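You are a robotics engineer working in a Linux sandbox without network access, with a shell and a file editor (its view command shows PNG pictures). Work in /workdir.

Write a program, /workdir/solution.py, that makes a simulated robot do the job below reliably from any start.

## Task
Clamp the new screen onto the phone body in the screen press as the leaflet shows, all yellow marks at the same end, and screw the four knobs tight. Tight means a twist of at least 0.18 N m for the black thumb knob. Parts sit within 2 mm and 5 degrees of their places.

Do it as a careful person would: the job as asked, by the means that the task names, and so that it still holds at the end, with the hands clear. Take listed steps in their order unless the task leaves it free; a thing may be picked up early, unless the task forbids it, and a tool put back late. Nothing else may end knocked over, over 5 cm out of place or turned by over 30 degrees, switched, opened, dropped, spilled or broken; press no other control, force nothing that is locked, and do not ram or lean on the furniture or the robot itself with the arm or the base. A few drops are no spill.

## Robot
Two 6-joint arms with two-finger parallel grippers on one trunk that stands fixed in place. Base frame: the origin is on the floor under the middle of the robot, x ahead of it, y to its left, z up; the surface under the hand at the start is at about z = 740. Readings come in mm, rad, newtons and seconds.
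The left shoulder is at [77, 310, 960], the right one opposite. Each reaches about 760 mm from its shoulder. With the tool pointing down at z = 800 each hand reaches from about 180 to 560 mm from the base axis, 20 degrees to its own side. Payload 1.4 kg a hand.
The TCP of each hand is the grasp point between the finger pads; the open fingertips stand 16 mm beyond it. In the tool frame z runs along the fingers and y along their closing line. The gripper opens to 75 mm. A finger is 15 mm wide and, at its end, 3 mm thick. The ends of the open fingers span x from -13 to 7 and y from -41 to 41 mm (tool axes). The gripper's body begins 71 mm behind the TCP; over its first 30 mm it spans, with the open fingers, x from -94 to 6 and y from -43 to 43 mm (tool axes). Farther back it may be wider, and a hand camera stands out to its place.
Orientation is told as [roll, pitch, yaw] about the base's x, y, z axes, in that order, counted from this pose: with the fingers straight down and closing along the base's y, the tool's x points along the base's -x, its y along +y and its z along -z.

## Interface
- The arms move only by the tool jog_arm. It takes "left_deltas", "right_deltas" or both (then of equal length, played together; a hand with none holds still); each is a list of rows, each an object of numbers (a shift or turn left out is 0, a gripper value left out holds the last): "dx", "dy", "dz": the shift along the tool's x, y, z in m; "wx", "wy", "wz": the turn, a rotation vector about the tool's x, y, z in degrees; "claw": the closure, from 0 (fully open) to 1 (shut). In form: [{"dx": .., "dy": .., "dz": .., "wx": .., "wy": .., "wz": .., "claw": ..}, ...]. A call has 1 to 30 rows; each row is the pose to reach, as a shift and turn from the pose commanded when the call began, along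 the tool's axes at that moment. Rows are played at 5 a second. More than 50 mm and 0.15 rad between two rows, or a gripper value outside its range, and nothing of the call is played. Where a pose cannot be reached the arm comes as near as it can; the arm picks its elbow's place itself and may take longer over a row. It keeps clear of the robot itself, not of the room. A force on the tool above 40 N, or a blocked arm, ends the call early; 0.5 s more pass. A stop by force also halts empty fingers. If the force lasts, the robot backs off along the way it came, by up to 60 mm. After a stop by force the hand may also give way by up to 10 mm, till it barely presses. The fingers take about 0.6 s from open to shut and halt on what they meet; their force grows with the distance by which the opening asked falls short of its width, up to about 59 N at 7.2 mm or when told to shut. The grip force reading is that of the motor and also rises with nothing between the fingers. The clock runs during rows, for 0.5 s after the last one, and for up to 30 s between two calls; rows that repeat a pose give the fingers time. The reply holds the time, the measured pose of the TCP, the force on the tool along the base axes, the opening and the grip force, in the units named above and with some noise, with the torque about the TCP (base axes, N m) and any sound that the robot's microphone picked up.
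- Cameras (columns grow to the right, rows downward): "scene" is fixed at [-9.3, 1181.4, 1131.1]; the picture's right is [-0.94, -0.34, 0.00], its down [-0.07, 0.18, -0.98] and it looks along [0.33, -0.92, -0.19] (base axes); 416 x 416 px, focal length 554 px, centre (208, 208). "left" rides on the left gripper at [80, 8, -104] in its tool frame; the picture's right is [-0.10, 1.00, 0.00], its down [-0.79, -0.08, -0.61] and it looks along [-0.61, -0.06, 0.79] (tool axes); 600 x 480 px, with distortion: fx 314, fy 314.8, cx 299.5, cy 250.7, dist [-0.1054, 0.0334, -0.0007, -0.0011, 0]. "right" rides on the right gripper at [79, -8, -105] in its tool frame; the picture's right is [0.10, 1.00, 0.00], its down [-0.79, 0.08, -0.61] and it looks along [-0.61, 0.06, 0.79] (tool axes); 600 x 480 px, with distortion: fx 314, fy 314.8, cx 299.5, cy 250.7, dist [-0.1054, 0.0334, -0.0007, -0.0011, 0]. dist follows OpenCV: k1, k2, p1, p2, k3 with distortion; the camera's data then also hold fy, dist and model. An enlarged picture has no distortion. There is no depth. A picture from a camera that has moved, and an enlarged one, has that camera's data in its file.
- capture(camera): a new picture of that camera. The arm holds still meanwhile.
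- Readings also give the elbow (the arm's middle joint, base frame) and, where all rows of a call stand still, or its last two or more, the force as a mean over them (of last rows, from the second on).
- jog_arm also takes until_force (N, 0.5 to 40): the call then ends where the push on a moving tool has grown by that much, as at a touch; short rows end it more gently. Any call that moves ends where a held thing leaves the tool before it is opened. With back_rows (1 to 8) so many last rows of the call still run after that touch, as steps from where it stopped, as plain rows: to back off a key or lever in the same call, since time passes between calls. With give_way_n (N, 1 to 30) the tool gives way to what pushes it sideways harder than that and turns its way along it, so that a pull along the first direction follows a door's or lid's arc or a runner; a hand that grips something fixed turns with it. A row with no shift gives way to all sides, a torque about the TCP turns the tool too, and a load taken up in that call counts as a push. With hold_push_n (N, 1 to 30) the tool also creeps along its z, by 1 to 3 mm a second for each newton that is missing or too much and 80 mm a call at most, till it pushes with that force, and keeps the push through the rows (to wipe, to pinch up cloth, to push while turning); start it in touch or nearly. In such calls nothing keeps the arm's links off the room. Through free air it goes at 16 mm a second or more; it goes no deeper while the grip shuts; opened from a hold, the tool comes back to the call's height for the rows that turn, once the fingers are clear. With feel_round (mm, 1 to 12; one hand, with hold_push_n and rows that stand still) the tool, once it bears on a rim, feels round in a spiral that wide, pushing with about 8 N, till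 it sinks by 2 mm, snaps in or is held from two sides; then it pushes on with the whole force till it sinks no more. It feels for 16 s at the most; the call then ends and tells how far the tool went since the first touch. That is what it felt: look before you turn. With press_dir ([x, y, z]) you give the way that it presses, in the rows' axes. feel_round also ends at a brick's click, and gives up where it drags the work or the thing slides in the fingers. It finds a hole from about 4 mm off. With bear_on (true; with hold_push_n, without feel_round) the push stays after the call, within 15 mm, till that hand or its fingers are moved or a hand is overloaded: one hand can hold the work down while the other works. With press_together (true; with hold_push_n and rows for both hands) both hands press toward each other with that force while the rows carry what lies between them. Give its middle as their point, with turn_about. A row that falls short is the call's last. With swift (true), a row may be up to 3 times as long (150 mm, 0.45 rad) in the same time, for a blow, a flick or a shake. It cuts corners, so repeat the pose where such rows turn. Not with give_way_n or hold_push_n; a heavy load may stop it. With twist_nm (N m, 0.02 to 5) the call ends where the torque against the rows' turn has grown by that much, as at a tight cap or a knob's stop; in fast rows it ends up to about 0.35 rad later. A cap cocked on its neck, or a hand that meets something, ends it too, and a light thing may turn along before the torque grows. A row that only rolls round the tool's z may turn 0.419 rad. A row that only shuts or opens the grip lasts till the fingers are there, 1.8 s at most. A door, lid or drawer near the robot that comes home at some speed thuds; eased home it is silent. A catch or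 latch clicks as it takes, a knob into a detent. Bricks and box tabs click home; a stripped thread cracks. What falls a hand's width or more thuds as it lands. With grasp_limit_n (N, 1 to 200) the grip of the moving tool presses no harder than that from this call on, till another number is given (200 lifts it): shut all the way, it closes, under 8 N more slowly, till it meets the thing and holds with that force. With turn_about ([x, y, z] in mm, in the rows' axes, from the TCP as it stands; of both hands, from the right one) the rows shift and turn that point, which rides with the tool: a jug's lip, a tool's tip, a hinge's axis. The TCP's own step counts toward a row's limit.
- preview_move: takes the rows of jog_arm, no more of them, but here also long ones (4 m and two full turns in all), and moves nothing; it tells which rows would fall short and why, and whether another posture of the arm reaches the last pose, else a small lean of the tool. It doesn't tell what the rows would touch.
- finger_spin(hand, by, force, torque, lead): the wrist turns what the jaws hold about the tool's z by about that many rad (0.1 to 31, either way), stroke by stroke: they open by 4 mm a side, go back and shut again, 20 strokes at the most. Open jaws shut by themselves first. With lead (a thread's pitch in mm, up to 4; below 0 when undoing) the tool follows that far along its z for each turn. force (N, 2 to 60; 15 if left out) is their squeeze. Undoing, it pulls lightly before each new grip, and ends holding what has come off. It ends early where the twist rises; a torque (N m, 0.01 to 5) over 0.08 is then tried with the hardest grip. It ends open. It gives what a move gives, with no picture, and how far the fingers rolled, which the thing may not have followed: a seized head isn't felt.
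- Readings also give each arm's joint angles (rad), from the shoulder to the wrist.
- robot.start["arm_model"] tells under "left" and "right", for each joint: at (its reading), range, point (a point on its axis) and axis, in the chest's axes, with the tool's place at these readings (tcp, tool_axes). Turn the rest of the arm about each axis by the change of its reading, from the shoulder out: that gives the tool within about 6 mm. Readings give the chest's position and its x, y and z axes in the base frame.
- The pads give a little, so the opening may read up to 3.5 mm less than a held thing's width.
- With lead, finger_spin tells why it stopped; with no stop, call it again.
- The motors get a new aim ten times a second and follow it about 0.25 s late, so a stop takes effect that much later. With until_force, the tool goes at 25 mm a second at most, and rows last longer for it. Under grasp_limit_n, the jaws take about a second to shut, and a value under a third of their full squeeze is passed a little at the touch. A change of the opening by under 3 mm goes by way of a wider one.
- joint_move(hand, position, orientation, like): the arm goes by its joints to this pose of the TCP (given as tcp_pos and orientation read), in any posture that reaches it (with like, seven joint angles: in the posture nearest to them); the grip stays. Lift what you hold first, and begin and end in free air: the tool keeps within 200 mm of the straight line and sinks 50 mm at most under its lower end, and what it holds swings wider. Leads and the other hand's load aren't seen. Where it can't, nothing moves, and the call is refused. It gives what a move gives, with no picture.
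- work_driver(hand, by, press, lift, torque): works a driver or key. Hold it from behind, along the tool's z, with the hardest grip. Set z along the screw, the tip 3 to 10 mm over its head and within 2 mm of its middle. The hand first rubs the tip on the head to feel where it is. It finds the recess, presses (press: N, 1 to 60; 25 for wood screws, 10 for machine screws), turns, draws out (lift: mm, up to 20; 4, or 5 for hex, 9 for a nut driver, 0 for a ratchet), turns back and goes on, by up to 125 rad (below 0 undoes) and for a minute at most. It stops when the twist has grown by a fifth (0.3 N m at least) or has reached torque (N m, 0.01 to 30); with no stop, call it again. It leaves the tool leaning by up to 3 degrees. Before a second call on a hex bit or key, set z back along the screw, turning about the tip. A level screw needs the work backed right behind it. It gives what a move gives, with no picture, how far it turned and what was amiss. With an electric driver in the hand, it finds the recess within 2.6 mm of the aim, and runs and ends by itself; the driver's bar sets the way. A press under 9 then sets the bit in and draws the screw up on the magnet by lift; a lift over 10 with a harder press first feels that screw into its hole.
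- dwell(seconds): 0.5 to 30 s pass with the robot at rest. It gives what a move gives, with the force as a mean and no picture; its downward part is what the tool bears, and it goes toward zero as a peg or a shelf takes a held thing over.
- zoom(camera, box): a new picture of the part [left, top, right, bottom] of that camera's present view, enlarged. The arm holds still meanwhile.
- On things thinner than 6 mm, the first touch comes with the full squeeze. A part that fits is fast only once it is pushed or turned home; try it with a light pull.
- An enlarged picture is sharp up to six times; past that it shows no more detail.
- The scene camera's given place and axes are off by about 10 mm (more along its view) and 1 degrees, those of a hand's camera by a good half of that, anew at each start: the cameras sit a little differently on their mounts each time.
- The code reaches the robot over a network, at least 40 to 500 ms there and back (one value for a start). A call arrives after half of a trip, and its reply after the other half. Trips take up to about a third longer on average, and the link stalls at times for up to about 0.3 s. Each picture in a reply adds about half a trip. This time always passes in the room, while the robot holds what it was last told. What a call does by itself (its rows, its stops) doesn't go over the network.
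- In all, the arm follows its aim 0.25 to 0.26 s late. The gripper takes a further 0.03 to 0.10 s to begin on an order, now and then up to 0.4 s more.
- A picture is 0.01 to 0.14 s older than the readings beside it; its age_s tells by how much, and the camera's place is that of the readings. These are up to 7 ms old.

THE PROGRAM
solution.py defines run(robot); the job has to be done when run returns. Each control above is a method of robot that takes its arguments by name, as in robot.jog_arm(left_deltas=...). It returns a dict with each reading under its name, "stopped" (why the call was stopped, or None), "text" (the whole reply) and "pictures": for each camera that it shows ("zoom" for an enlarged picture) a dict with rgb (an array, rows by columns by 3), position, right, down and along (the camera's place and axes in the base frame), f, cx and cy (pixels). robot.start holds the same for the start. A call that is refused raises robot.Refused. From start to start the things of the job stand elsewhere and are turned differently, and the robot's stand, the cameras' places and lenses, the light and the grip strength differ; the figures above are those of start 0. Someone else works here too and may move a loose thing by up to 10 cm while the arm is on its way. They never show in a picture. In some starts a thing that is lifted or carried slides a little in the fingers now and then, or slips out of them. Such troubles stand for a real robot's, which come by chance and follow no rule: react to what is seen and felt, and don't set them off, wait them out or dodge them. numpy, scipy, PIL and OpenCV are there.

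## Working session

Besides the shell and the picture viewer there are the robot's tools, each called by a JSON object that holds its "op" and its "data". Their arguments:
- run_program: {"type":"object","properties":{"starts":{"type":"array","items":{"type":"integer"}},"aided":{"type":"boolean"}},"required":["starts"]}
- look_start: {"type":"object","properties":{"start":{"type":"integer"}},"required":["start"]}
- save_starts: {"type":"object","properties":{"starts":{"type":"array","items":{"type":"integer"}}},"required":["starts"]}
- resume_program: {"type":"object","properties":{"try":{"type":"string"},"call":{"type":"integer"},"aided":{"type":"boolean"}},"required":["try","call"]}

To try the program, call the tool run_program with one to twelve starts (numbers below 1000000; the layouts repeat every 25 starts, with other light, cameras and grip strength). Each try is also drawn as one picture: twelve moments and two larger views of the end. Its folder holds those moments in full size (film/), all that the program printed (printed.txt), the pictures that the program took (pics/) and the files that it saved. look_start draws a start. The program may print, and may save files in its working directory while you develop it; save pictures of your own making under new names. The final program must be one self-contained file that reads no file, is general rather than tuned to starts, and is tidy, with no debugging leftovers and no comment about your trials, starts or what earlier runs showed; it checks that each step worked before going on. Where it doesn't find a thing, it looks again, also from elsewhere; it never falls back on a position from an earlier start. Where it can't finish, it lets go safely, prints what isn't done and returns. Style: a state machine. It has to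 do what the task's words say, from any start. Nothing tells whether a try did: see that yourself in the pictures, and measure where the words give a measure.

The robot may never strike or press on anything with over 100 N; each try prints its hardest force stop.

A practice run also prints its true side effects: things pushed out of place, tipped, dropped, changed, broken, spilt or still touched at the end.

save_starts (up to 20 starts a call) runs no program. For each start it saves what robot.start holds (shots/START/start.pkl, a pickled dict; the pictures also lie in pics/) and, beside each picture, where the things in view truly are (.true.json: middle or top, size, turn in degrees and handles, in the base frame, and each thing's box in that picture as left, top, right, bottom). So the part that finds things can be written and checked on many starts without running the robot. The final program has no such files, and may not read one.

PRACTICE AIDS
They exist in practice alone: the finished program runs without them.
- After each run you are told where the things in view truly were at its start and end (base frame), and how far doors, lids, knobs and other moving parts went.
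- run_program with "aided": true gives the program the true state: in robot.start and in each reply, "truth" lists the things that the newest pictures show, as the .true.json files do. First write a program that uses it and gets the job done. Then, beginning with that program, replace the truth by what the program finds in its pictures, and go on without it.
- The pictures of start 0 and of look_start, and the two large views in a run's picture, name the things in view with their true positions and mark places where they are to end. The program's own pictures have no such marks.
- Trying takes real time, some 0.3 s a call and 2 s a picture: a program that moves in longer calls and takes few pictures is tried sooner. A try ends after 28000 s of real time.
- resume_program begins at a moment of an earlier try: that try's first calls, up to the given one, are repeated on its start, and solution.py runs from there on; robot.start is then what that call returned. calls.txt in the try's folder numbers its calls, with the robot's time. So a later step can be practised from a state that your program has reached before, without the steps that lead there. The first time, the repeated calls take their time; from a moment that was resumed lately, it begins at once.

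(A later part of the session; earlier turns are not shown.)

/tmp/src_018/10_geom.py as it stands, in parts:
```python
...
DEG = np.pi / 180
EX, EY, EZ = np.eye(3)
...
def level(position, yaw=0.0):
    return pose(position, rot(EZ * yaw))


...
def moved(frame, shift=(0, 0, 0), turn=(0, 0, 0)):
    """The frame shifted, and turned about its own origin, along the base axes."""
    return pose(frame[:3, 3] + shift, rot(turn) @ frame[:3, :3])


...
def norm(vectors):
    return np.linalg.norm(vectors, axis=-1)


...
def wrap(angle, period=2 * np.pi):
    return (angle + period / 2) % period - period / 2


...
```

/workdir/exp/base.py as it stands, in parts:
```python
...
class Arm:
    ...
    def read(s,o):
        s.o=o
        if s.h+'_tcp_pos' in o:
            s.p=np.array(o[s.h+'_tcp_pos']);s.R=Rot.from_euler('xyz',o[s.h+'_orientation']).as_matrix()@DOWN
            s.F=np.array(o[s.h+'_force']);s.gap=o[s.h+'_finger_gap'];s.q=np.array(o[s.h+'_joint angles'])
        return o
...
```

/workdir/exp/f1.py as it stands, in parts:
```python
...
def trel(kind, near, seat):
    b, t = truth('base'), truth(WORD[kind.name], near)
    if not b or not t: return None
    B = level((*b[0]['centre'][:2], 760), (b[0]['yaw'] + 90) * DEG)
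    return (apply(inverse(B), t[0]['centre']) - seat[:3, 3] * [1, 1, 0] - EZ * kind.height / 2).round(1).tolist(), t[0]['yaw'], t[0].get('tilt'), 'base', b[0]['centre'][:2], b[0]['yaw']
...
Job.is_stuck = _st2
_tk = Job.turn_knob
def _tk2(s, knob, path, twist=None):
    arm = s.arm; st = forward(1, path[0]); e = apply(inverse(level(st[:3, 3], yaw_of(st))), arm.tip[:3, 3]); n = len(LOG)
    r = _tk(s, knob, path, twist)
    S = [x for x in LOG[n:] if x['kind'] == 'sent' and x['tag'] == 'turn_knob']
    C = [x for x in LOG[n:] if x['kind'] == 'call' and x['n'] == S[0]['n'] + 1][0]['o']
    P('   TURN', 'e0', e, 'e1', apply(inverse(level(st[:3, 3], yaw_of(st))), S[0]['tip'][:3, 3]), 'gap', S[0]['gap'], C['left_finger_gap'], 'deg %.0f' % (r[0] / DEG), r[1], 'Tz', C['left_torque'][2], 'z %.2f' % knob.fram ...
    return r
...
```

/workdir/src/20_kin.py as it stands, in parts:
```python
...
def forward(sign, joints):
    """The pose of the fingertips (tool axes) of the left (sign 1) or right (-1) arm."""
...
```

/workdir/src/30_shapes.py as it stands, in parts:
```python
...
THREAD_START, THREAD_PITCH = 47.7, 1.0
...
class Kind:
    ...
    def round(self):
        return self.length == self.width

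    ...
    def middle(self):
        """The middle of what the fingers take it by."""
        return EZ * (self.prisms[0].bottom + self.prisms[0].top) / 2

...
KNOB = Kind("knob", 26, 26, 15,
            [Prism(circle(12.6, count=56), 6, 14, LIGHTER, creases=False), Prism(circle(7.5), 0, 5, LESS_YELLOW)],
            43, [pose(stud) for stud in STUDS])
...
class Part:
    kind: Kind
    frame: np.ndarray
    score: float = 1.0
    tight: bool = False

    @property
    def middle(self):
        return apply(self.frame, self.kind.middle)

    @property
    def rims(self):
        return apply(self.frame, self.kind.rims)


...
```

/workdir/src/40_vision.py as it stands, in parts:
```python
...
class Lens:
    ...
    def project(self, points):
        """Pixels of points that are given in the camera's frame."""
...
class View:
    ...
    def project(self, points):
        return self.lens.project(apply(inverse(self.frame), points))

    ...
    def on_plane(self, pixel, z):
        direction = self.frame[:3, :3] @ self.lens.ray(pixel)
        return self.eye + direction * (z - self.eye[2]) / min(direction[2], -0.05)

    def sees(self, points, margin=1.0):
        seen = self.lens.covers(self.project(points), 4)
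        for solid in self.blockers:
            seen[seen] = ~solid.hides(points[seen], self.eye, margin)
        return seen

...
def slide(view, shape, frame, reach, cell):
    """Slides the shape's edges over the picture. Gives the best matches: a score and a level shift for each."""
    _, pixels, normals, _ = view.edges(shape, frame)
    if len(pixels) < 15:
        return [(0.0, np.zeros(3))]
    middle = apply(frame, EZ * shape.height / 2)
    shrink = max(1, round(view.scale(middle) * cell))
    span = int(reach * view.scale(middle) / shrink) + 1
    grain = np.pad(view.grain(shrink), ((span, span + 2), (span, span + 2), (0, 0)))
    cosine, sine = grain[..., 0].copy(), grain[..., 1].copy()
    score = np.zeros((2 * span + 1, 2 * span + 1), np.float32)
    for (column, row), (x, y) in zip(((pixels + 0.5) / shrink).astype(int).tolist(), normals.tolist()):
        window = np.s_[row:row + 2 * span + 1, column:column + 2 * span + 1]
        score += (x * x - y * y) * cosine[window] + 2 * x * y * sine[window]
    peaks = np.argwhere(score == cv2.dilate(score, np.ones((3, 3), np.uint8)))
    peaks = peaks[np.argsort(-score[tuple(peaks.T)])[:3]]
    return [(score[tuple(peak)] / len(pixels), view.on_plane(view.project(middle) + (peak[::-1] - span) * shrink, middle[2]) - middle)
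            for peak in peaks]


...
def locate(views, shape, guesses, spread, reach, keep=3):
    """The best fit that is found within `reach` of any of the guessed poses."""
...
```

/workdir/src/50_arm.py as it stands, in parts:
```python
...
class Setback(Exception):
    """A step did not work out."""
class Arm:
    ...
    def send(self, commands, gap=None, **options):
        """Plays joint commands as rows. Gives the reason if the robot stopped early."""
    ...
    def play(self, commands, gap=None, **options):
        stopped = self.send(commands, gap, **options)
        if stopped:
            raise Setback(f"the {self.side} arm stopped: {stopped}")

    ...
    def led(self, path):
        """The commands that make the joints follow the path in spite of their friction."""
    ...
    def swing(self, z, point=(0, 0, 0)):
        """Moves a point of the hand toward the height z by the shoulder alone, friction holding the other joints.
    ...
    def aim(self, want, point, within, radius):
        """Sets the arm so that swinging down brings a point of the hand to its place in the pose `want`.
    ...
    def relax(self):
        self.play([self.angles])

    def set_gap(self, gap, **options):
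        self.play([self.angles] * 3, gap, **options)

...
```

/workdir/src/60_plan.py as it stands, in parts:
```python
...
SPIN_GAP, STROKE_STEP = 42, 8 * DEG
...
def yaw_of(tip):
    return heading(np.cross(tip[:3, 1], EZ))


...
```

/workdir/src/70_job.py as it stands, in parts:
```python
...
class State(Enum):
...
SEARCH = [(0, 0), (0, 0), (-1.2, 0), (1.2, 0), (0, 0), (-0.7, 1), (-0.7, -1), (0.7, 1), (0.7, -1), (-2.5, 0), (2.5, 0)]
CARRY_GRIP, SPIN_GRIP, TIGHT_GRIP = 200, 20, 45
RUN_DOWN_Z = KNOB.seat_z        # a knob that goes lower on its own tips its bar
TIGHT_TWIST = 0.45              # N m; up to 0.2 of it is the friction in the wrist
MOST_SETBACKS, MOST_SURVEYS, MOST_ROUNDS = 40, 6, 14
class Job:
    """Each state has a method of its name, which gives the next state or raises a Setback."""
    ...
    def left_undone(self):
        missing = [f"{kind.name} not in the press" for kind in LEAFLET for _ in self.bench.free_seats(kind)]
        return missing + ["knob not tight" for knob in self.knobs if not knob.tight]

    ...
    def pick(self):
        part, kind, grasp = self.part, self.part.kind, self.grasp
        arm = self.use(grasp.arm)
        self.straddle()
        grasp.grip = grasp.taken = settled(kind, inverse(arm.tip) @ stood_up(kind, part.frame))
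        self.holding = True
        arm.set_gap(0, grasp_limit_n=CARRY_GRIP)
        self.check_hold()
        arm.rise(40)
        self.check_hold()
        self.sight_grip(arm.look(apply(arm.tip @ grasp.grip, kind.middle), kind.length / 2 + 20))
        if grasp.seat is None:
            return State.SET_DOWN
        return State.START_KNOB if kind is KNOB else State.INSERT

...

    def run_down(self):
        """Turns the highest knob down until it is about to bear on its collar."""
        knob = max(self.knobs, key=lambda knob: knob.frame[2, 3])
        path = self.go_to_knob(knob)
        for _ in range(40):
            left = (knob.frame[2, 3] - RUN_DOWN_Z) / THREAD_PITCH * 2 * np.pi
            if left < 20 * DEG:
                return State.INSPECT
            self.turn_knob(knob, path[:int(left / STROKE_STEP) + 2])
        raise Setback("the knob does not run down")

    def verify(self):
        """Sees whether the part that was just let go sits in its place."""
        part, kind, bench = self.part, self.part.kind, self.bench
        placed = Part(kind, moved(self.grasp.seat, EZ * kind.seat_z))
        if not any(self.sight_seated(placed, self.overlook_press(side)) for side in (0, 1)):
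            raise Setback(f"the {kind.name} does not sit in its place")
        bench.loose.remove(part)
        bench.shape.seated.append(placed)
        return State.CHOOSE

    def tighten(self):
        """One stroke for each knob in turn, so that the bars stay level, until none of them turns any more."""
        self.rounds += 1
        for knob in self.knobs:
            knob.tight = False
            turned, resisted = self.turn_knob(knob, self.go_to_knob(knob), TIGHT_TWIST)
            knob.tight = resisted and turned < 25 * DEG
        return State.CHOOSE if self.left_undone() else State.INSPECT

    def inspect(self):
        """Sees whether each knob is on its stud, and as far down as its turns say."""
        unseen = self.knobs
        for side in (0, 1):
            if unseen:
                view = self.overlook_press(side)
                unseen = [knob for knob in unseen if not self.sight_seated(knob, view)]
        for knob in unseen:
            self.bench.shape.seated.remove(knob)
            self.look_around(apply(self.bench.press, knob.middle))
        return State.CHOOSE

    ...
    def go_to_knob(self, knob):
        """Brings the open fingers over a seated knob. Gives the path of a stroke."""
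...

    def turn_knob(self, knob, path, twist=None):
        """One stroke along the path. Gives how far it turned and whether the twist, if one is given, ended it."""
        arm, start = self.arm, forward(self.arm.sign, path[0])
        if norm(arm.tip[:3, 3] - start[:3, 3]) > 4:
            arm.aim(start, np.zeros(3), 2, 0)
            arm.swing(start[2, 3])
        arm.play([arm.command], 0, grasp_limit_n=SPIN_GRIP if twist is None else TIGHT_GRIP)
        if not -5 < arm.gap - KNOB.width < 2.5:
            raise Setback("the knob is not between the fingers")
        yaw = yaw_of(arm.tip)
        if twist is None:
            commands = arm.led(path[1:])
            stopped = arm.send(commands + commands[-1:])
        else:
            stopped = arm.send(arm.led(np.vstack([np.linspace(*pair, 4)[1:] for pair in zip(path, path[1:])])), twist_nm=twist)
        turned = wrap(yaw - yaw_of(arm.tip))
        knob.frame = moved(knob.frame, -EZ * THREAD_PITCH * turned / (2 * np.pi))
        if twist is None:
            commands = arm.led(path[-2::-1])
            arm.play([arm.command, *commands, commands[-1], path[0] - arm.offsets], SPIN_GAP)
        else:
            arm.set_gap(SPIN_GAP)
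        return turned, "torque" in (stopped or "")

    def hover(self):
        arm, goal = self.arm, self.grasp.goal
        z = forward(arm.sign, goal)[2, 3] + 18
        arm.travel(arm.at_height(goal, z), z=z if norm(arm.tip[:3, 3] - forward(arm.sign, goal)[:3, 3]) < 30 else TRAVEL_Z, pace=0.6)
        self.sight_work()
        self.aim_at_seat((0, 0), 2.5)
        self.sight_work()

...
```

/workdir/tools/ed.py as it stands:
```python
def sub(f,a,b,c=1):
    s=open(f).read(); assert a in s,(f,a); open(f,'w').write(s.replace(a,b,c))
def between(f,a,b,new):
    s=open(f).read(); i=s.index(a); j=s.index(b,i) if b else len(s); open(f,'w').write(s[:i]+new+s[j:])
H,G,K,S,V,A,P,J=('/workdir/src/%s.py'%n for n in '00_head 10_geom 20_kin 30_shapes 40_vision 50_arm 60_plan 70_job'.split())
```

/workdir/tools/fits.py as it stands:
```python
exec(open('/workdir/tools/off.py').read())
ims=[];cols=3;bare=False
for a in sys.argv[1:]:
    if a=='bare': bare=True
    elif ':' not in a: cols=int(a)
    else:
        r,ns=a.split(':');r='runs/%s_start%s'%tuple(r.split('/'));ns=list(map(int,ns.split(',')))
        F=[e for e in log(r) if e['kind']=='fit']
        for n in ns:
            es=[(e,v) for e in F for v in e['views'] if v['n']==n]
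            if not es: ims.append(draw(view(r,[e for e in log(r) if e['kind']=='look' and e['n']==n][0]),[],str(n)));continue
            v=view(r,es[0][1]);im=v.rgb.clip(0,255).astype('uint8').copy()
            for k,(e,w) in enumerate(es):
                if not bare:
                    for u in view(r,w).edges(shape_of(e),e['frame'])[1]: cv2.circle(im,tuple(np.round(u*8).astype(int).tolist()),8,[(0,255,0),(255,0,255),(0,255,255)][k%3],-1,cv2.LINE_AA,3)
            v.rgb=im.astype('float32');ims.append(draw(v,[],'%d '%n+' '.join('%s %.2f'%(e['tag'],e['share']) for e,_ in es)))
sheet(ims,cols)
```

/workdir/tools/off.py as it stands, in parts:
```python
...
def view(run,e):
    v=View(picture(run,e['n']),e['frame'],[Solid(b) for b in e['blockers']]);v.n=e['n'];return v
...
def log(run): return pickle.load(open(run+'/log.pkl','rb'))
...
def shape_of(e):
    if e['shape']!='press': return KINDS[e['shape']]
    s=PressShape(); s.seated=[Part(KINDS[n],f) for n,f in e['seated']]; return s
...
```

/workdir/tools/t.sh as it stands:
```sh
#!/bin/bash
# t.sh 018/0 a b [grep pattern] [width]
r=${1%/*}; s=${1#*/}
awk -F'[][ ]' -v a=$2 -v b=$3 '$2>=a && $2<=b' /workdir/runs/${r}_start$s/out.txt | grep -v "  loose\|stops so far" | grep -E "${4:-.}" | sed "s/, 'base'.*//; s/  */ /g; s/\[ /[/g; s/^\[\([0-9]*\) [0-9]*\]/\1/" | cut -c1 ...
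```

```bash
cd /workdir && python3 - <<'EOF'
exec(open('tools/ed.py').read())
between(J,'    def tighten(self):','    def inspect(self):','''    def tighten(self):
        """One stroke for each knob in turn, so that the bars stay level. The twist is read after each short step."""
        self.rounds += 1
        for knob in [knob for knob in self.knobs if not knob.tight]:
            path = self.go_to_knob(knob)
            self.take_knob(path[0], FULL_GRIP)
            commands = self.arm.led(path[1:])
            for first in range(0, len(commands) - 1, 2):
                slipped_off = self.turn_knob(knob, commands[first:first + 2])
                knob.hard_steps += self.arm.torque[2] > TIGHT_TWIST + WRIST_FRICTION
                if knob.tight or slipped_off:
                    break
            self.arm.relax()
            self.arm.set_gap(SPIN_GAP)
        return State.CHOOSE if self.left_undone() else State.INSPECT

''')
between(J,'    def run_down(self):','    def verify(self):','''    def run_down(self):
        """Turns the highest knob down until it is about to bear on its collar."""
        arm, knob = self.left, max(self.knobs, key=lambda knob: knob.frame[2, 3])
        longest = self.go_to_knob(knob)
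        for _ in range(40):
            left = (knob.frame[2, 3] - RUN_DOWN_Z) / THREAD_PITCH * 2 * np.pi
            if left < 20 * DEG:
                return State.INSPECT
            path = longest[:int(left / STROKE_STEP) + 2]
            self.take_knob(path[0], SPIN_GRIP)
            if self.turn_knob(knob, arm.led(path[1:])):
                raise Setback("the fingers slipped off the knob")
            back = arm.led(path[-2::-1])
            arm.play([arm.command, *back, back[-1], path[0] - arm.offsets], SPIN_GAP)
        raise Setback("the knob does not run down")

''')
between(J,'    def turn_knob(self, knob, path, twist=None):','    def hover(self):','''    def take_knob(self, joints, grip):
        arm, tip = self.arm, forward(self.arm.sign, joints)
        if norm(arm.tip[:3, 3] - tip[:3, 3]) > 4:
            arm.aim(tip, np.zeros(3), 2, 0)
            arm.swing(tip[2, 3])
        arm.play([arm.command], 0, grasp_limit_n=grip)
        if not -5 < arm.gap - KNOB.width < 2.5:
            raise Setback("the knob is not between the fingers")

    def turn_knob(self, knob, commands):
        """Turns the held knob and keeps count of its height. Gives the reason if the robot stopped early."""
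        yaw = yaw_of(self.arm.tip)
        stopped = self.arm.send(commands + commands[-1:])
        knob.frame = moved(knob.frame, -EZ * THREAD_PITCH * wrap(yaw - yaw_of(self.arm.tip)) / (2 * np.pi))
        return stopped

''')
sub(J,'CARRY_GRIP, SPIN_GRIP, TIGHT_GRIP = 200, 20, 45','FULL_GRIP, SPIN_GRIP = 200, 20     # N')
sub(J,'grasp_limit_n=CARRY_GRIP','grasp_limit_n=FULL_GRIP')
sub(J,'TIGHT_TWIST = 0.45              # N m; up to 0.2 of it is the friction in the wrist','TIGHT_TWIST, WRIST_FRICTION = 0.18, 0.09     # N m')
sub(S,'''    tight: bool = False

''','''    hard_steps: int = 0     # of a knob: how often it has been turned on with the twist that is asked for

    @property
    def tight(self):
        return self.hard_steps >= 4

''')
s=open('exp/f1.py').read()
s=s[:s.index('_tk = Job.turn_knob')]+'''_tk = Job.turn_knob
def _tk2(s, knob, commands):
    z = knob.frame[2, 3]; r = _tk(s, knob, commands)
    P('   TURN gap', s.arm.gap, 'deg %.0f' % ((z - knob.frame[2, 3]) * 360), 'Tz', s.arm.torque[2], 'z %.2f' % knob.frame[2, 3], trel(KNOB, s.arm.tip[:3, 3], knob.frame))
    return r
Job.turn_knob = _tk2
'''
open('exp/f1.py','w').write(s)
EOF
cat > tools/moved.py <<'EOF'
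# when did a true thing move while not held: moved.py 021/2 base
exec(open('/workdir/tools/off.py').read())
r,s=sys.argv[1].split('/'); L=log(f'runs/{r}_start{s}'); prev=None; st=None
for e in L:
    if e['kind']=='state': st=e['name']
    if e['kind']=='call':
        for t in e['o'].get('truth') or []:
            if sys.argv[2] in t['name']:
                c=np.r_[t['centre'][:2],t['yaw']]
                if prev is not None and abs(c-prev).max()>1.5: print(e['n'],st,prev,c)
                if prev is None or abs(c-prev).max()>1.5: prev=c
EOF
python3 tools/moved.py 021/2 'press base'; tools/t.sh 021/2 180 207 . 120;  tools/t.sh 021/2 440 470 . 120
```

```text
495 PICK [538. 100. -90.] [536.  99. -91.]
499 PICK [536.  99. -91.] [534.  98. -92.]
1095 TIGHTEN [534.  98. -92.] [533.  96. -93.]
181 fit sight_grip press plate 0.52 68 at [615.1 -113.9 782.1] tilt 2 d [0.1 0.2 0.1 0.4 0.4 -0.3]
181 fit sight_grip press plate 0.57 75 at [608.4 -114.3 782.2] tilt 1 d [-6.7 -0.1 0.2 0.7 -1.2 0.4]
181 SET_DOWN press plate [620.9 -113.4 759.3]
184 swing tip [279. 175.8 741.3] lag [1. 41. -11. -10. 2. -3.] F [-1.6 -4.8 6. ] gap 58.5
186 set_gap tip [278.3 176.7 742.1] lag [-2. 0. 1. -0. 0. 0.] F [-1.3 -1.8 0.9] gap 68.5
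187 MEASURE press plate [277.6 169.5 750. ]
192 fit <genexpr> press plate 0.84 233 at [274. 161.1 739.1] tilt 2 d [-3.5 -8.5 -4.2 -0.8 -2.2 -0. ]
192 fit <genexpr> press plate 0.88 245 at [272.8 161.3 741.7] tilt 1 d [-4.6 -7.5 -1.6 7.8 -0. -0.1]
192 PICK press plate [273. 161.3 748.5]
192 grasp left yaw -101 lean 27 gap 75.0 cost 0.9 seat [0. 0.]
194 fit track_part press plate 0.96 135 at [272.3 161.1 740.2] tilt 0 d [-0.7 -0.2 -1.5 -0.4 0.2 0.3]
197 swing tip [284.9 158.5 750. ] lag [-3. 76. 29. -42. 11. 17.] F [-1.5 4.4 23.9] gap 74.5
198 fit track_part press plate 0.96 129 at [270.2 160. 738.7] tilt 0 d [-2.1 -1. -1.4 0.2 0.2 -0.4]
199 swing tip [293.8 154.8 759.8] lag [-2. -19. 11. -13. 10. 10.] F [3.1 -0.5 -1.9] gap 74.8
201 swing tip [262.7 166.2 739.8] lag [-3. 52. 24. -32. 3. 4.] F [-1.1 4.2 20.9] gap 74.5
202 fit track_part press plate 0.95 136 at [270.2 160. 739.1] tilt 1 d [0. -0.1 0.4 -0.1 0. 0.2]
203 swing tip [280.4 158.7 760.6] lag [-4. -16. 7. -9. 2. 5.] F [3.2 -0.4 -1.9] gap 74.8
205 swing tip [275.5 160.5 748.1] lag [-10. 80. 38. -37. 7. 12.] F [-0.6 5.8 28.7] gap 74.5
206 fit track_part press plate 0.97 138 at [267.8 160.3 736.4] tilt 1 d [-2.4 0.3 -2.8 0.3 0.4 -0. ]
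207 swing tip [280.6 157.6 756.8] lag [-10. -25. 12. -8. 9. 8.] F [3.9 0.7 -2.3] gap 74.8
207 SETBACK PICK the fingers do not get down beside the press plate
207 RECOVER press plate [267.9 160.3 743.2]
440 fit track_part collar 0.98 81 at [663.8 47.2 750.4] tilt 0 d [-0.6 -0.7 1. -0.4 -0.2 0. ]
443 swing tip [669.9 47.4 749.8] lag [0. 32. -1. 6. 1. 1.] F [-5.4 2.6 2.9] gap 41.5
444 fit track_part collar 0.88 74 at [642.9 41. 752.2] tilt 3 d [-20.9 -6.2 1.7 -0.3 3.4 -0.1]
445 swing tip [674. 45.1 762. ] lag [0. -45. 19. -4. 1. 1.] F [7.3 -4.9 -2. ] gap 41.5
457 swing tip [627.8 35. 757. ] lag [19. 47. 4. 53. 43. 10.] F [-6.9 2.2 3.8] gap 41.2
458 fit track_part collar 0.88 74 at [640.7 35. 751.7] tilt 6 d [-2.3 -6.1 -0.4 0.5 2.4 -0.2]
459 swing tip [628.7 35.8 763.5] lag [18. -32. 5. 43. 38. 9.] F [5.3 -6.9 -2.8] gap 41.5
468 swing tip [641.2 31.1 754.9] lag [4. 41. 4. 11. -2. -2.] F [-1.9 1.2 3.3] gap 41.5
469 fit track_part collar 0.76 63 at [636. 40.4 751.8] tilt 1 d [-4.7 5.5 0.1 -1. -5.2 0.9]
470 swing tip [643.3 29.9 762.4] lag [4. -32. -2. 17. -3. -1.] F [4.4 -3.4 -2.7] gap 41.5
470 SETBACK PICK the fingers do not get down beside the collar
470 RECOVER collar [636. 40.5 755.8]
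```

```bash
cd /workdir && tools/t.sh 021/2 400 560 'grasp|SETB|MEASURE|SET_DOWN|INSERT|swing|track' 125 | head -60;  python3 tools/fits.py 4 bare 021/2:440,444,458,469
```

```text
403 MEASURE collar [348.4 112.1 744. ]
407 grasp left yaw -30 lean 18 gap 42.0 cost 0.6 seat [-33. -47.]
409 fit track_part collar 1.00 83 at [347.9 102.9 740.2] tilt 0 d [-0.9 -1.6 0.7 -0.1 0.3 -0.2]
412 swing tip [347. 103. 739.8] lag [-1. 42. -2. -0. -1. -1.] F [-2.5 2.4 8.7] gap 41.8
413 fit track_part collar 1.00 83 at [347.1 103.4 739.2] tilt 0 d [-0.8 0.5 -1. 0.2 0.1 -0.1]
416 INSERT collar [347.1 103.4 743.2]
423 swing tip [510.9 69.3 806.1] lag [6. 32. -6. 6. 1. -1.] F [-2.3 0. 1.4] gap 13.5
434 MEASURE collar [667. 49.2 752. ]
438 grasp left yaw 15 lean 50 gap 42.0 cost 9.5 seat None
440 fit track_part collar 0.98 81 at [663.8 47.2 750.4] tilt 0 d [-0.6 -0.7 1. -0.4 -0.2 0. ]
443 swing tip [669.9 47.4 749.8] lag [0. 32. -1. 6. 1. 1.] F [-5.4 2.6 2.9] gap 41.5
444 fit track_part collar 0.88 74 at [642.9 41. 752.2] tilt 3 d [-20.9 -6.2 1.7 -0.3 3.4 -0.1]
445 swing tip [674. 45.1 762. ] lag [0. -45. 19. -4. 1. 1.] F [7.3 -4.9 -2. ] gap 41.5
457 swing tip [627.8 35. 757. ] lag [19. 47. 4. 53. 43. 10.] F [-6.9 2.2 3.8] gap 41.2
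458 fit track_part collar 0.88 74 at [640.7 35. 751.7] tilt 6 d [-2.3 -6.1 -0.4 0.5 2.4 -0.2]
459 swing tip [628.7 35.8 763.5] lag [18. -32. 5. 43. 38. 9.] F [5.3 -6.9 -2.8] gap 41.5
468 swing tip [641.2 31.1 754.9] lag [4. 41. 4. 11. -2. -2.] F [-1.9 1.2 3.3] gap 41.5
469 fit track_part collar 0.76 63 at [636. 40.4 751.8] tilt 1 d [-4.7 5.5 0.1 -1. -5.2 0.9]
470 swing tip [643.3 29.9 762.4] lag [4. -32. -2. 17. -3. -1.] F [4.4 -3.4 -2.7] gap 41.5
470 SETBACK PICK the fingers do not get down beside the collar
476 MEASURE collar [636. 40.5 755.8]
480 grasp left yaw 15 lean 50 gap 42.0 cost 9.4 seat None
482 fit track_part collar 0.99 83 at [664.7 49.3 750.9] tilt 0 d [0.5 0.7 2.1 -0.4 -0.2 -0.3]
487 swing tip [668.7 48.7 750.2] lag [3. 42. -5. 14. 3. -1.] F [1.2 -0.2 2.7] gap 41.5
488 fit track_part collar 0.87 73 at [645.4 46.3 751.8] tilt 4 d [-19.3 -3. 0.9 -0.3 3.8 -0.1]
489 swing tip [671.6 47.7 760.1] lag [2. -44. 12. 0. 2. -1.] F [-1.1 1.5 -2.7] gap 41.5
501 swing tip [638. 41.6 752. ] lag [-29. 37. 32. 216. -13. -19.] F [13.7 -1.8 1.4] gap 41.2
502 fit track_part collar 0.82 69 at [659.8 56.9 752.6] tilt 8 d [14.4 10.5 0.8 0.6 4.3 -0.4]
503 swing tip [636.2 41.1 755.1] lag [-29. -41. 32. 198. -8. -7.] F [14.7 -2. -5.7] gap 41.2
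513 swing tip [666.6 65.6 757.3] lag [6. 44. -8. 12. 5. -2.] F [-6.9 4.1 3. ] gap 41.5
514 fit track_part collar 0.83 69 at [658.6 48.8 750.1] tilt 4 d [-1.2 -8.1 -2.5 -0.8 -4.1 0.5]
515 swing tip [669.1 64.9 764. ] lag [5. -38. 8. 0. 6. -3.] F [4. -3. -1.6] gap 41.5
515 SETBACK PICK the fingers do not get down beside the collar
521 MEASURE collar [658.8 48.8 754.1]
525 grasp left yaw 15 lean 51 gap 42.0 cost 12.7 seat None
527 fit track_part collar 0.96 80 at [668.3 48.9 750.4] tilt 0 d [-0.1 1.6 1.2 -0.3 -0.2 -0.5]
531 swing tip [674.9 48.5 754. ] lag [4. 32. -7. 3. -2. -3.] F [-0.4 0.1 1. ] gap 41.5
532 fit track_part collar 0.93 77 at [667.5 48.6 749.3] tilt 0 d [-0.8 -0.3 -1.1 0. 0. -0.4]
533 swing tip [678.5 46.8 769.8] lag [4. -16. -20. 7. -1. -3.] F [8.2 -5.3 -1.9] gap 41.5
537 swing tip [671.5 47.3 751.1] lag [4. 16. 22. 0. 2. 1.] F [-1. -0.3 3.5] gap 41.5
538 fit track_part collar 0.88 73 at [667.5 48.1 749.4] tilt 0 d [-0.1 -0.5 0.1 0.1 -0. -0.4]
541 SET_DOWN collar [667.4 48.1 753.4]
543 swing tip [354.9 22.7 742.6] lag [1. 43. -5. -5. -11. 1.] F [-3.6 3. 9.1] gap 13.8
546 MEASURE collar [352.1 22.1 747.8]
550 grasp left yaw -45 lean 18 gap 42.0 cost 0.6 seat [-33. 47.]
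552 fit track_part collar 1.00 83 at [353.9 22.1 740.9] tilt 0 d [-0.1 -0.2 0.6 -0.3 0.2 -0.3]
554 swing tip [355. 21.6 741.2] lag [6. 44. -7. 6. 3. 3.] F [-3.6 3.4 7.1] gap 41.8
555 fit track_part collar 0.98 81 at [353.3 22.4 739.8] tilt 0 d [-0.5 0.3 -1.1 -0. 0. -0.1]
556 swing tip [361.9 15.5 758.5] lag [5. -28. -2. -2. 3. 3.] F [1.2 -1.6 -2.6] gap 41.8
558 swing tip [352.6 21.8 740.7] lag [4. 43. 0. 1. 3. -0.] F [-4.4 3.1 7.8] gap 41.8
559 fit track_part collar 1.00 83 at [353. 22.4 739.8] tilt 0 d [-0.3 0. -0. 0.2 0.1 -0.1]
```

View /tmp/m.png

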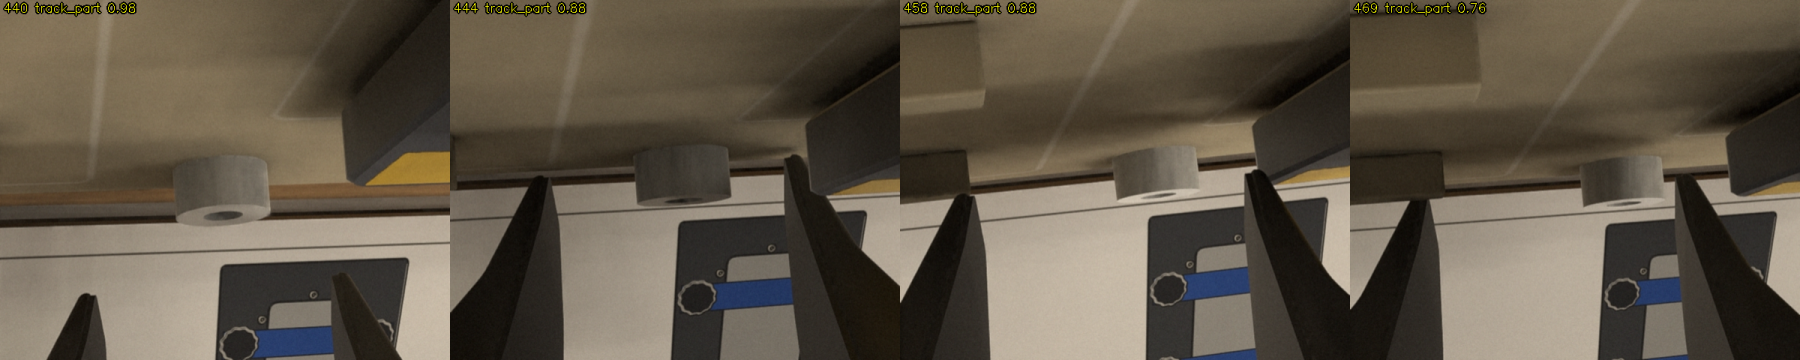

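```bash
cd /workdir && python3 - <<'EOF'
exec(open('tools/ed.py').read())
sub(V,'''    return [(score[tuple(peak)] / len(pixels), view.on_plane(view.project(middle) + (peak[::-1] - span) * shrink, middle[2]) - middle)
            for peak in peaks]''','''    ways = np.diag([1, 1, 0.3])
    shift_of_pixel = np.linalg.pinv(view.project(middle + ways) - view.project(middle)) @ ways
    return [(score[tuple(peak)] / len(pixels), shift_to(view, middle, (peak[::-1] - span) * shrink)) for peak in peaks]''')
sub(V,'''    ways = np.diag([1, 1, 0.3])
    shift_of_pixel = np.linalg.pinv(view.project(middle + ways) - view.project(middle)) @ ways
''','')
sub(V,'shift_to(view, middle,','view.shift_for(middle,')
sub(V,'''    def sees(self, points''','''    def shift_for(self, point, pixels):
        """The shift, level rather than upward, that moves a point by so many pixels."""
        ways, shift = np.diag([1, 1, 0.3]), np.zeros(3)
        for _ in range(3):
            here = self.project(point + shift)
            shift += (self.project(point) + pixels - here) @ np.linalg.pinv(self.project(point + shift + ways) - here) @ ways
        return shift

    def sees(self, points''')
sub(V,'a score and a level shift for each','a score and a shift for each')
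EOF
cat > tools/refit.py <<'EOF'
# refit.py 021/2 tag [kind] [a b]: rerun logged locate calls with present code; print those that differ
exec(open('/workdir/tools/off.py').read())
r,s=sys.argv[1].split('/'); run=f'runs/{r}_start{s}'; kind=sys.argv[3] if len(sys.argv)>3 else ''
a,b=map(int,sys.argv[4:6]) if len(sys.argv)>5 else (0,9999); n=0;o=[]
for e in log(run):
    if e['kind']=='fit' and sys.argv[2] in e['tag'] and kind in e['shape'] and a<=e['n']<=b:
        f=locate([view(run,v) for v in e['views']],shape_of(e),e['guesses'],e['spread'],e['reach']); n+=1
        g=e['guesses'][0]
        if norm((f.frame-e['frame'])[:3,3])>1: o.append('%d old %s %.2f new %s %.2f'%(e['n'],(e['frame']-g)[:3,3].round(1),e['share'],(f.frame-g)[:3,3].round(1),f.share))
print(n,'fits,',len(o),'differ'); print('\n'.join(o[:14]))
EOF
python3 tools/refit.py 021/2 track_part & python3 tools/refit.py 021/18 track_part collar 340 800; wait;  tools/t.sh 021/18 340 725 'grasp|SETB|SET_DOWN|INSERT|swing.* [0-9]{2}\. .*F|track' 125 | awk 'NR<14 || NR>58' | head -50
```

```text
48 fits, 24 differ
452 old [8.5 5.5 4.7] 0.80 new [1.5 2.1 5.6] 0.90
491 old [-26.6  -2.4   3.5] 0.77 new [-2.1  4.3  0.4] 0.70
514 old [11.6  8.7  4.2] 0.81 new [-5.3  3.3  6. ] 0.86
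518 old [-60.  -18.7   1.8] 0.84 new [-13.5  -2.9  -2.8] 0.66
549 old [ 4.6  4.5 -0.1] 0.78 new [-12.7  -9.2  -3.3] 0.88
553 old [11.   7.5  4.1] 0.92 new [13.4 -0.8 -7.1] 0.84
559 old [ 4.1 -2.   2.8] 0.80 new [ 4.5 -3.4  2.8] 0.81
575 old [ 4.6 -4.2  0.1] 0.75 new [1.4 2.1 0.8] 0.84
582 old [ 8.6 12.7 -0.5] 0.95 new [-7.   1.8  1.9] 0.89
588 old [-53.8 -25.9   3.7] 0.83 new [9.1 2.7 5.4] 0.77
642 old [-29.2  -6.5   1.5] 0.75 new [-25.3  -4.7   0.8] 0.70
671 old [9.7 1.6 4.3] 0.63 new [ -5.9 -12.3   8.7] 0.73
674 old [-8.  4.  5.] 0.88 new [14.7  9.5  4. ] 0.86
687 old [-34.9  -8.9   5.3] 0.65 new [16.7  8.9  4.7] 0.76
55 fits, 8 differ
138 old [-2.1  3.4  3.9] 0.75 new [-3.2  3.5  3.9] 0.95
444 old [-20.9  -6.2   1.7] 0.88 new [-20.   -2.3   1.7] 0.94
458 old [-2.3 -6.1 -0.4] 0.88 new [-3.8 -6.5 -0.3] 0.83
469 old [-4.7  5.5  0.1] 0.76 new [-3.4  5.9 -0.1] 0.73
488 old [-19.3  -3.    0.9] 0.87 new [-0.3  0.6 -0.9] 0.83
502 old [14.4 10.5  0.8] 0.82 new [-5.9  1.2 -3. ] 0.82
514 old [-1.2 -8.1 -2.5] 0.83 new [ 6.6  8.6 -6.5] 0.70
874 old [-0.6  0.1 -0.8] 0.72 new [ 0.9 -0.1 -1.3] 0.81
346 swing tip [572.7 140.4 810.9] lag [10. 41. -13. -1. -1. -1.] F [0. -0.1 1.7] gap 13.6
351 swing tip [572.2 140.3 806.8] lag [9. 34. -13. 3. -3. 4.] F [-4. 0.6 1.4] gap 13.6
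366 grasp left yaw -75 lean 30 gap 42.0 cost -0.3 seat [33. -47.]
368 fit track_part collar 0.95 79 at [288.1 -103. 745.1] tilt 1 d [-3.7 -3. 2.4 -0.6 0.3 0.6]
372 swing tip [288.9 -105.2 745. ] lag [14. 46. -3. -5. -5. 5.] F [-1.6 2.6 5.6] gap 42.0
373 fit track_part collar 0.95 79 at [287.6 -102.5 744. ] tilt 1 d [-0.5 0.5 -1.1 -0. 0.1 0.2]
374 swing tip [294.5 -112.2 763.9] lag [12. -23. -2. -6. -5. 5.] F [0.8 -1.7 -2. ] gap 42.0
376 swing tip [287.7 -104.6 744.7] lag [14. 48. -4. -4. -5. 6.] F [-2. 1.4 6.7] gap 42.0
377 fit track_part collar 0.96 80 at [287.5 -102.5 743.9] tilt 1 d [-0.1 -0. -0. 0. -0. 0.1]
378 swing tip [292.8 -110.9 761. ] lag [10. -30. -2. -6. -3. 4.] F [0.8 -1.2 -2.6] gap 42.0
379 swing tip [287.7 -105. 744.6] lag [13. 48. -3. -4. -4. 6.] F [-2.7 3.2 6.3] gap 42.0
380 fit track_part collar 0.98 81 at [287.2 -102.8 743.9] tilt 1 d [-0.2 -0.3 -0. -0. -0. 0.2]
381 swing tip [293.3 -111.5 762.9] lag [10. -25. -2. -6. -4. 4.] F [1.1 -2.8 -1.6] gap 42.0
559 fit track_part collar 0.80 67 at [710.7 -31.4 747.2] tilt 6 d [4.1 -2. 2.8 0.1 2.1 -0.1]
560 swing tip [727.9 -17.9 769.9] lag [-1. 43. -1. 25. -1. 1.] F [-9.4 -2.6 5.1] gap 41.6
560 SETBACK PICK the fingers do not get down beside the collar
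570 grasp right yaw 30 lean 48 gap 42.0 cost 7.9 seat None
572 fit track_part collar 0.92 76 at [690.2 -41. 740.3] tilt 0 d [1.3 -0.9 0.7 -0.2 -0.3 0.5]
574 swing tip [693.2 -39.1 740.9] lag [-2. 46. -4. 13. 0. 0.] F [-2.2 -1.4 3.4] gap 41.6
575 fit track_part collar 0.75 63 at [694.8 -45.2 740.3] tilt 3 d [4.6 -4.2 0.1 0.8 3.3 -0. ]
576 swing tip [697.6 -37.9 756.4] lag [-2. -42. 15. -5. 1. -0.] F [7.2 2.3 -3.2] gap 42.0
581 swing tip [698.6 -48.4 739.8] lag [-4. 32. -9. 1. 3. -2.] F [-10.7 -3.4 2.8] gap 42.0
582 fit track_part collar 0.95 79 at [703.4 -32.5 739.8] tilt 9 d [8.6 12.7 -0.5 -1. 5.5 0.5]
583 swing tip [706.5 -45.7 763.2] lag [-4. -35. 11. -9. 2. -3.] F [9.2 2.5 -1.7] gap 42.0
587 swing tip [715.9 -20.7 748.8] lag [5. 51. -1. 8. -0. -0.] F [-7.2 -3.4 6.2] gap 41.6
588 fit track_part collar 0.83 68 at [649.6 -58.4 743.5] tilt 3 d [-53.8 -25.9 3.7 1. -5.1 -0.5]
589 swing tip [719.2 -19.7 759.8] lag [5. -39. 20. -7. 0. -1.] F [5.2 1.6 -2.5] gap 42.0
589 SETBACK PICK the fingers do not get down beside the collar
607 grasp right yaw 15 lean 46 gap 30.0 cost 9.0 seat None
609 fit track_part collar 0.92 76 at [691.3 -41.4 740.3] tilt 0 d [2.8 -1.2 1.6 -0.3 -0.2 0.1]
614 swing tip [691.9 -41.1 739.1] lag [-0. 35. 19. -8. 2. 0.] F [-1.3 -0.9 4.9] gap 30.0
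615 fit track_part collar 0.83 62 at [686. -36.1 741.6] tilt 3 d [-5.3 5.2 1.3 0.4 2.9 -0. ]
616 swing tip [692.7 -41.5 744.3] lag [1. -46. 10. -8. 1. 0.] F [-0.4 0.6 -2.8] gap 30.0
619 swing tip [685.9 -30.6 741.6] lag [4. 25. -2. 7. -0. 1.] F [1. 0.9 1.1] gap 30.0
620 fit track_part collar 0.86 64 at [681.4 -38.7 743.4] tilt 4 d [-4.6 -2.5 1.8 0.7 0.9 -0.1]
621 swing tip [690.9 -28.1 756.9] lag [4. -46. 27. -11. -0. 0.] F [2. 0.6 -2. ] gap 30.0
624 swing tip [678.6 -38.5 747.2] lag [-0. 37. -4. -5. 1. -2.] F [-2.5 -1.6 2.1] gap 30.0
625 fit track_part collar 0.78 65 at [689. -38.1 743. ] tilt 5 d [7.7 0.6 -0.5 0.1 1.6 0.1]
626 SETBACK PICK the fingers do not get down beside the collar
636 grasp right yaw 15 lean 48 gap 30.0 cost 12.0 seat None
638 fit track_part collar 0.86 71 at [688.5 -39.7 739.6] tilt 0 d [0.2 -2.9 -0. -0.4 -0.1 -0.2]
641 swing tip [689.5 -39.4 739.7] lag [-2. 39. -11. 5. 0. 1.] F [-4.7 -2.6 5.4] gap 29.6
642 fit track_part collar 0.75 62 at [659.4 -46.2 741.2] tilt 3 d [-29.2 -6.5 1.5 0.8 3. 0.3]
647 swing tip [646.7 -47.6 748.3] lag [5. 41. -2. 15. 2. 1.] F [-3.3 -2.4 2.8] gap 29.6
648 fit track_part collar 0.69 57 at [641.3 -47.1 745.4] tilt 3 d [-18.1 -0.9 4.2 1.3 -0.8 -0.1]
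649 SETBACK PICK the collar is not in the fingers
669 grasp right yaw 15 lean 48 gap 30.0 cost 11.9 seat None
671 fit track_part collar 0.63 52 at [697.3 -35.7 743.1] tilt 3 d [9.7 1.6 4.3 -2.4 -1.4 -0.6]
673 swing tip [698.4 -36.4 740.5] lag [-2. 30. -7. -2. -0. -0.] F [-1.7 -0.7 2. ] gap 30.4
674 fit track_part collar 0.88 66 at [689.3 -31.6 748.1] tilt 2 d [-8. 4. 5. 1.8 3.7 -0.5]
```

```bash
cd /workdir && python3 tools/fits.py 4 021/2:444,488 021/18:572,575,609,615,638,642
```

```text
(no output)
```

View /tmp/m.png

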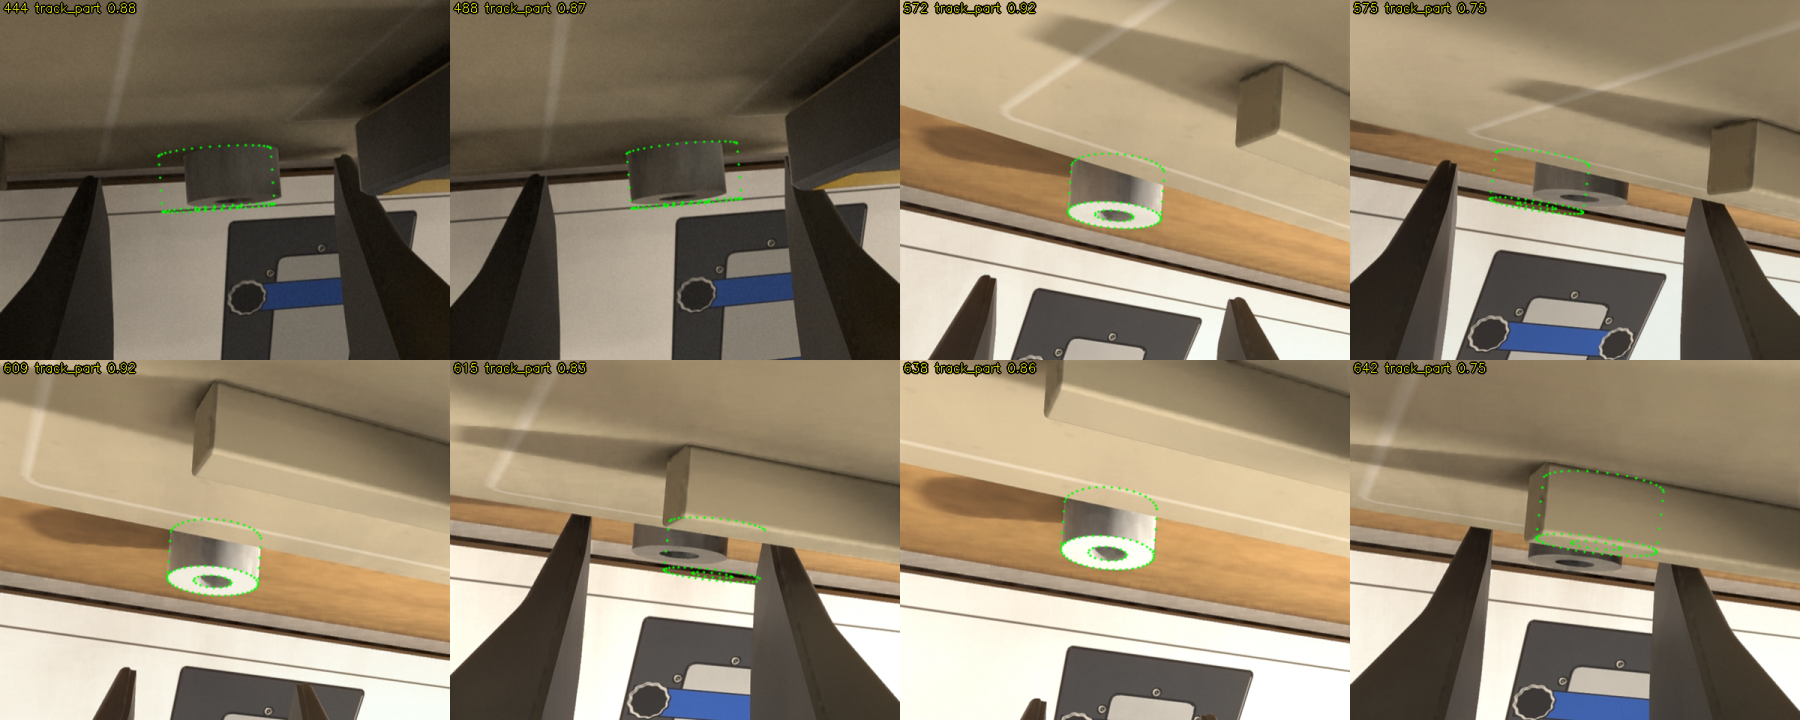

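```bash
cd /workdir; tools/t.sh 021/2 846 858 'grasp|SETB|swing|track|genex' 125; echo; tools/t.sh 021/11 552 568 'grasp|SETB|swing|track' 125; tools/t.sh 021/11 745 781 'grasp|SETB|swing|track|genex' 125; echo;  tools/t.sh 021/11 205 232 'grasp|SETB|swing|track|REL|set_gap|TEXT' 125; echo; tools/t.sh 021/18 166 181 'grasp|SETB|swing|track|grip|set_gap' 125
```

```text
855 fit <genexpr> knob 0.49 70 at [400.6 -114.9 741.1] tilt 0 d [0.2 0.9 1.1 0.1 -0.1 -7.2]
855 fit <genexpr> knob 0.66 85 at [408.2 -112.5 741.7] tilt 43 d [3.3 1.8 -0.1 0.6 -2.6 -0.5]
855 grasp left yaw -163 lean -9 gap 40.0 cost 2.6 seat [-33. 47.]
858 fit track_part knob 0.61 52 at [403.2 -115.6 747.5] tilt 43 d [-5.1 -3.1 5.8 -1.6 -0.3 -12.4]
858 SETBACK PICK the place is out of reach

555 grasp left yaw -45 lean 30 gap 52.0 cost -0.3 seat [33. -47.]
557 fit track_part knob 0.89 71 at [441.2 3. 751. ] tilt 1 d [0.5 0.5 -0.1 -0.6 -0.2 -0.1]
559 swing tip [444.1 0.3 749.7] lag [3. 43. -9. -0. 1. -2.] F [-1.9 1.3 4.7] gap 52.4
560 fit track_part knob 0.95 79 at [440.9 2.8 749.9] tilt 2 d [-0.3 -0.2 -1.1 -0.9 -1.1 -0.2]
561 swing tip [454. -6.7 777.5] lag [2. -25. -8. 2. 3. -1.] F [0.7 -2. -2. ] gap 52.4
563 swing tip [443.5 1.3 749.5] lag [2. 45. -8. 0. -1. -2.] F [-5.1 3.1 6. ] gap 52.4
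564 fit track_part knob 0.95 79 at [441.4 2.7 749.6] tilt 2 d [0.6 -0. -0.3 -0.4 -0. 0. ]
565 swing tip [452.7 -5.8 776. ] lag [1. -27. -8. 2. 2. -2.] F [0.4 -0.8 -1.9] gap 52.4
566 swing tip [443.7 1.2 749.4] lag [1. 45. -7. -0. -0. -3.] F [-4.7 4. 6.1] gap 52.4
567 fit track_part knob 0.94 78 at [441.3 2.6 749.6] tilt 2 d [-0.1 -0.1 -0. -0.1 0. 0. ]
568 swing tip [453.4 -6.5 777.6] lag [1. -24. -8. 4. 2. -2.] F [2.2 -1.7 -1. ] gap 52.4
568 SETBACK PICK the fingers do not get down beside the knob
750 fit <genexpr> knob 0.50 62 at [393.3 -78.5 734.7] tilt 0 d [-3.1 -1.4 -5.3 0. 0. 3.2]
750 fit <genexpr> knob 0.87 136 at [399.3 -77.2 745.1] tilt 47 d [-2. 0.4 3.4 1.1 -7. 5. ]
750 grasp right yaw 0 lean 18 gap 40.0 cost 0.1 seat None
752 fit track_part knob 0.73 41 at [400.8 -76.3 744.2] tilt 47 d [1.6 0.9 -0.9 0. -0.1 0. ]
754 swing tip [394. -75.6 741.5] lag [1. 50. 4. 1. 0. -0.] F [-1.9 -2.1 8.2] gap 40.0
755 fit track_part knob 0.46 26 at [398.5 -76.5 743. ] tilt 47 d [-2.4 -0.2 -1.1 0.1 -0.1 0.3]
755 SETBACK PICK the knob is no longer where it was
765 fit <genexpr> knob 0.48 63 at [393.3 -79.1 733.9] tilt 0 d [-2.1 -2.8 -7.9 0. 0. -4.6]
765 fit <genexpr> knob 0.87 135 at [399.3 -77.2 745.5] tilt 47 d [-0.8 -0.3 2. 7.3 -7.4 -1.4]
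765 grasp right yaw 1 lean 42 gap 40.0 cost 2.0 seat None
767 fit track_part knob 0.59 38 at [400.7 -76.5 744.8] tilt 47 d [1.3 0.7 -0.7 -0.1 -0.1 -0.1]
770 swing tip [401.6 -74.7 744.3] lag [-5. 50. -4. 8. 22. 1.] F [-6.3 -2.8 12.4] gap 40.0
771 fit track_part knob 0.78 50 at [399.8 -77.5 743.3] tilt 48 d [-0.9 -1. -1.5 0.1 -0.6 0.1]
772 swing tip [413.5 -62.4 777.4] lag [-1. -20. -2. 1. 7. 2.] F [1.5 1.1 -2.1] gap 40.0
774 swing tip [395.3 -78. 738.4] lag [-4. 43. -4. 2. -1. -2.] F [-5.5 -2.5 10. ] gap 40.0
775 fit track_part knob 0.72 46 at [399.6 -78.1 743.5] tilt 48 d [-0.2 -0.6 0.2 0.1 -0.2 -0. ]
776 swing tip [410.3 -65.8 776.2] lag [-3. -25. -2. -3. 1. -2.] F [0.8 0.8 -2.8] gap 40.0
779 swing tip [401.7 -77. 743.5] lag [-8. 53. -2. 7. 13. -1.] F [-7.3 -2.5 11.1] gap 40.0
780 fit track_part knob 0.88 56 at [400.3 -78.3 743.1] tilt 48 d [0.7 -0.2 -0.3 -0.1 -0.3 -0.5]
781 swing tip [413.7 -66.6 775. ] lag [-7. -27. -0. 1. 11. -2.] F [0.7 0.7 -1.6] gap 40.0
781 SETBACK PICK the fingers do not get down beside the knob

206 set_gap tip [541.9 134.1 775.3] lag [-0. 0. 0. -0. 1. -0.] F [2.7 -1. 0.3] gap 68.6
213 grasp left yaw 100 lean 18 gap 46.0 cost 3.2 seat [-33. 0.]
215 fit track_part clamp bar 0.84 141 at [407.5 415. 742.3] tilt 10 d [-1.6 3.4 -2.4 0.2 1.5 -0.1]
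217 swing tip [406. 413.4 746.7] lag [-7. 45. -0. -7. 2. -5.] F [-4.7 -1.7 8.3] gap 45.3
218 fit track_part clamp bar 0.93 132 at [407.7 413.3 744.2] tilt 12 d [0.2 -1.8 1.9 -0.9 -1.4 0.1]
219 set_gap tip [413. 416.1 747. ] lag [0. -3. 6. 19. 2. 5.] F [0.7 -0.2 -0.1] gap 20.9
223 SETBACK INSERT the clamp bar is not in the fingers
225 set_gap tip [517.9 137.7 830.4] lag [-0. 0. -0. -0. -0. -0.] F [-0.2 -0.1 -0.2] gap 34.8

169 grasp right yaw 0 lean 27 gap 75.0 cost 0.2 seat None
171 fit track_part press plate 0.81 117 at [600.3 -138.4 753.9] tilt 0 d [1.1 -2. 0.5 -0.2 -0.1 -0.1]
173 swing tip [599.2 -140.4 746.8] lag [-1. 22. 7. -2. 0. -1.] F [-5.8 -0.7 2.7] gap 75.2
174 fit track_part press plate 0.65 96 at [596.7 -138.8 752.4] tilt 1 d [-3.6 -0.5 -1.6 -0.2 -1.1 -0.3]
175 set_gap tip [599.6 -139.6 747.5] lag [0. -1. 6. -1. -3. -0.] F [-1. 0.2 0. ] gap 58.4
177 fit sight_grip press plate 0.69 93 at [591.5 -140.7 781.4] tilt 3 d [1.2 0.3 1.8 0.2 0.7 -1. ]
177 fit sight_grip press plate 0.91 120 at [593.7 -140.7 779.5] tilt 2 d [3.5 0.3 -0.1 0.7 -0. -0.2]
179 SETBACK SET_DOWN the right arm stopped: stopped in row 11 (right hand): the held thing left the tool; the commanded pose 
181 set_gap tip [524.1 -39.9 855.2] lag [1. -0. 0. 0. -0. -0.] F [-0.6 -0.5 -1.2] gap 66.8
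```

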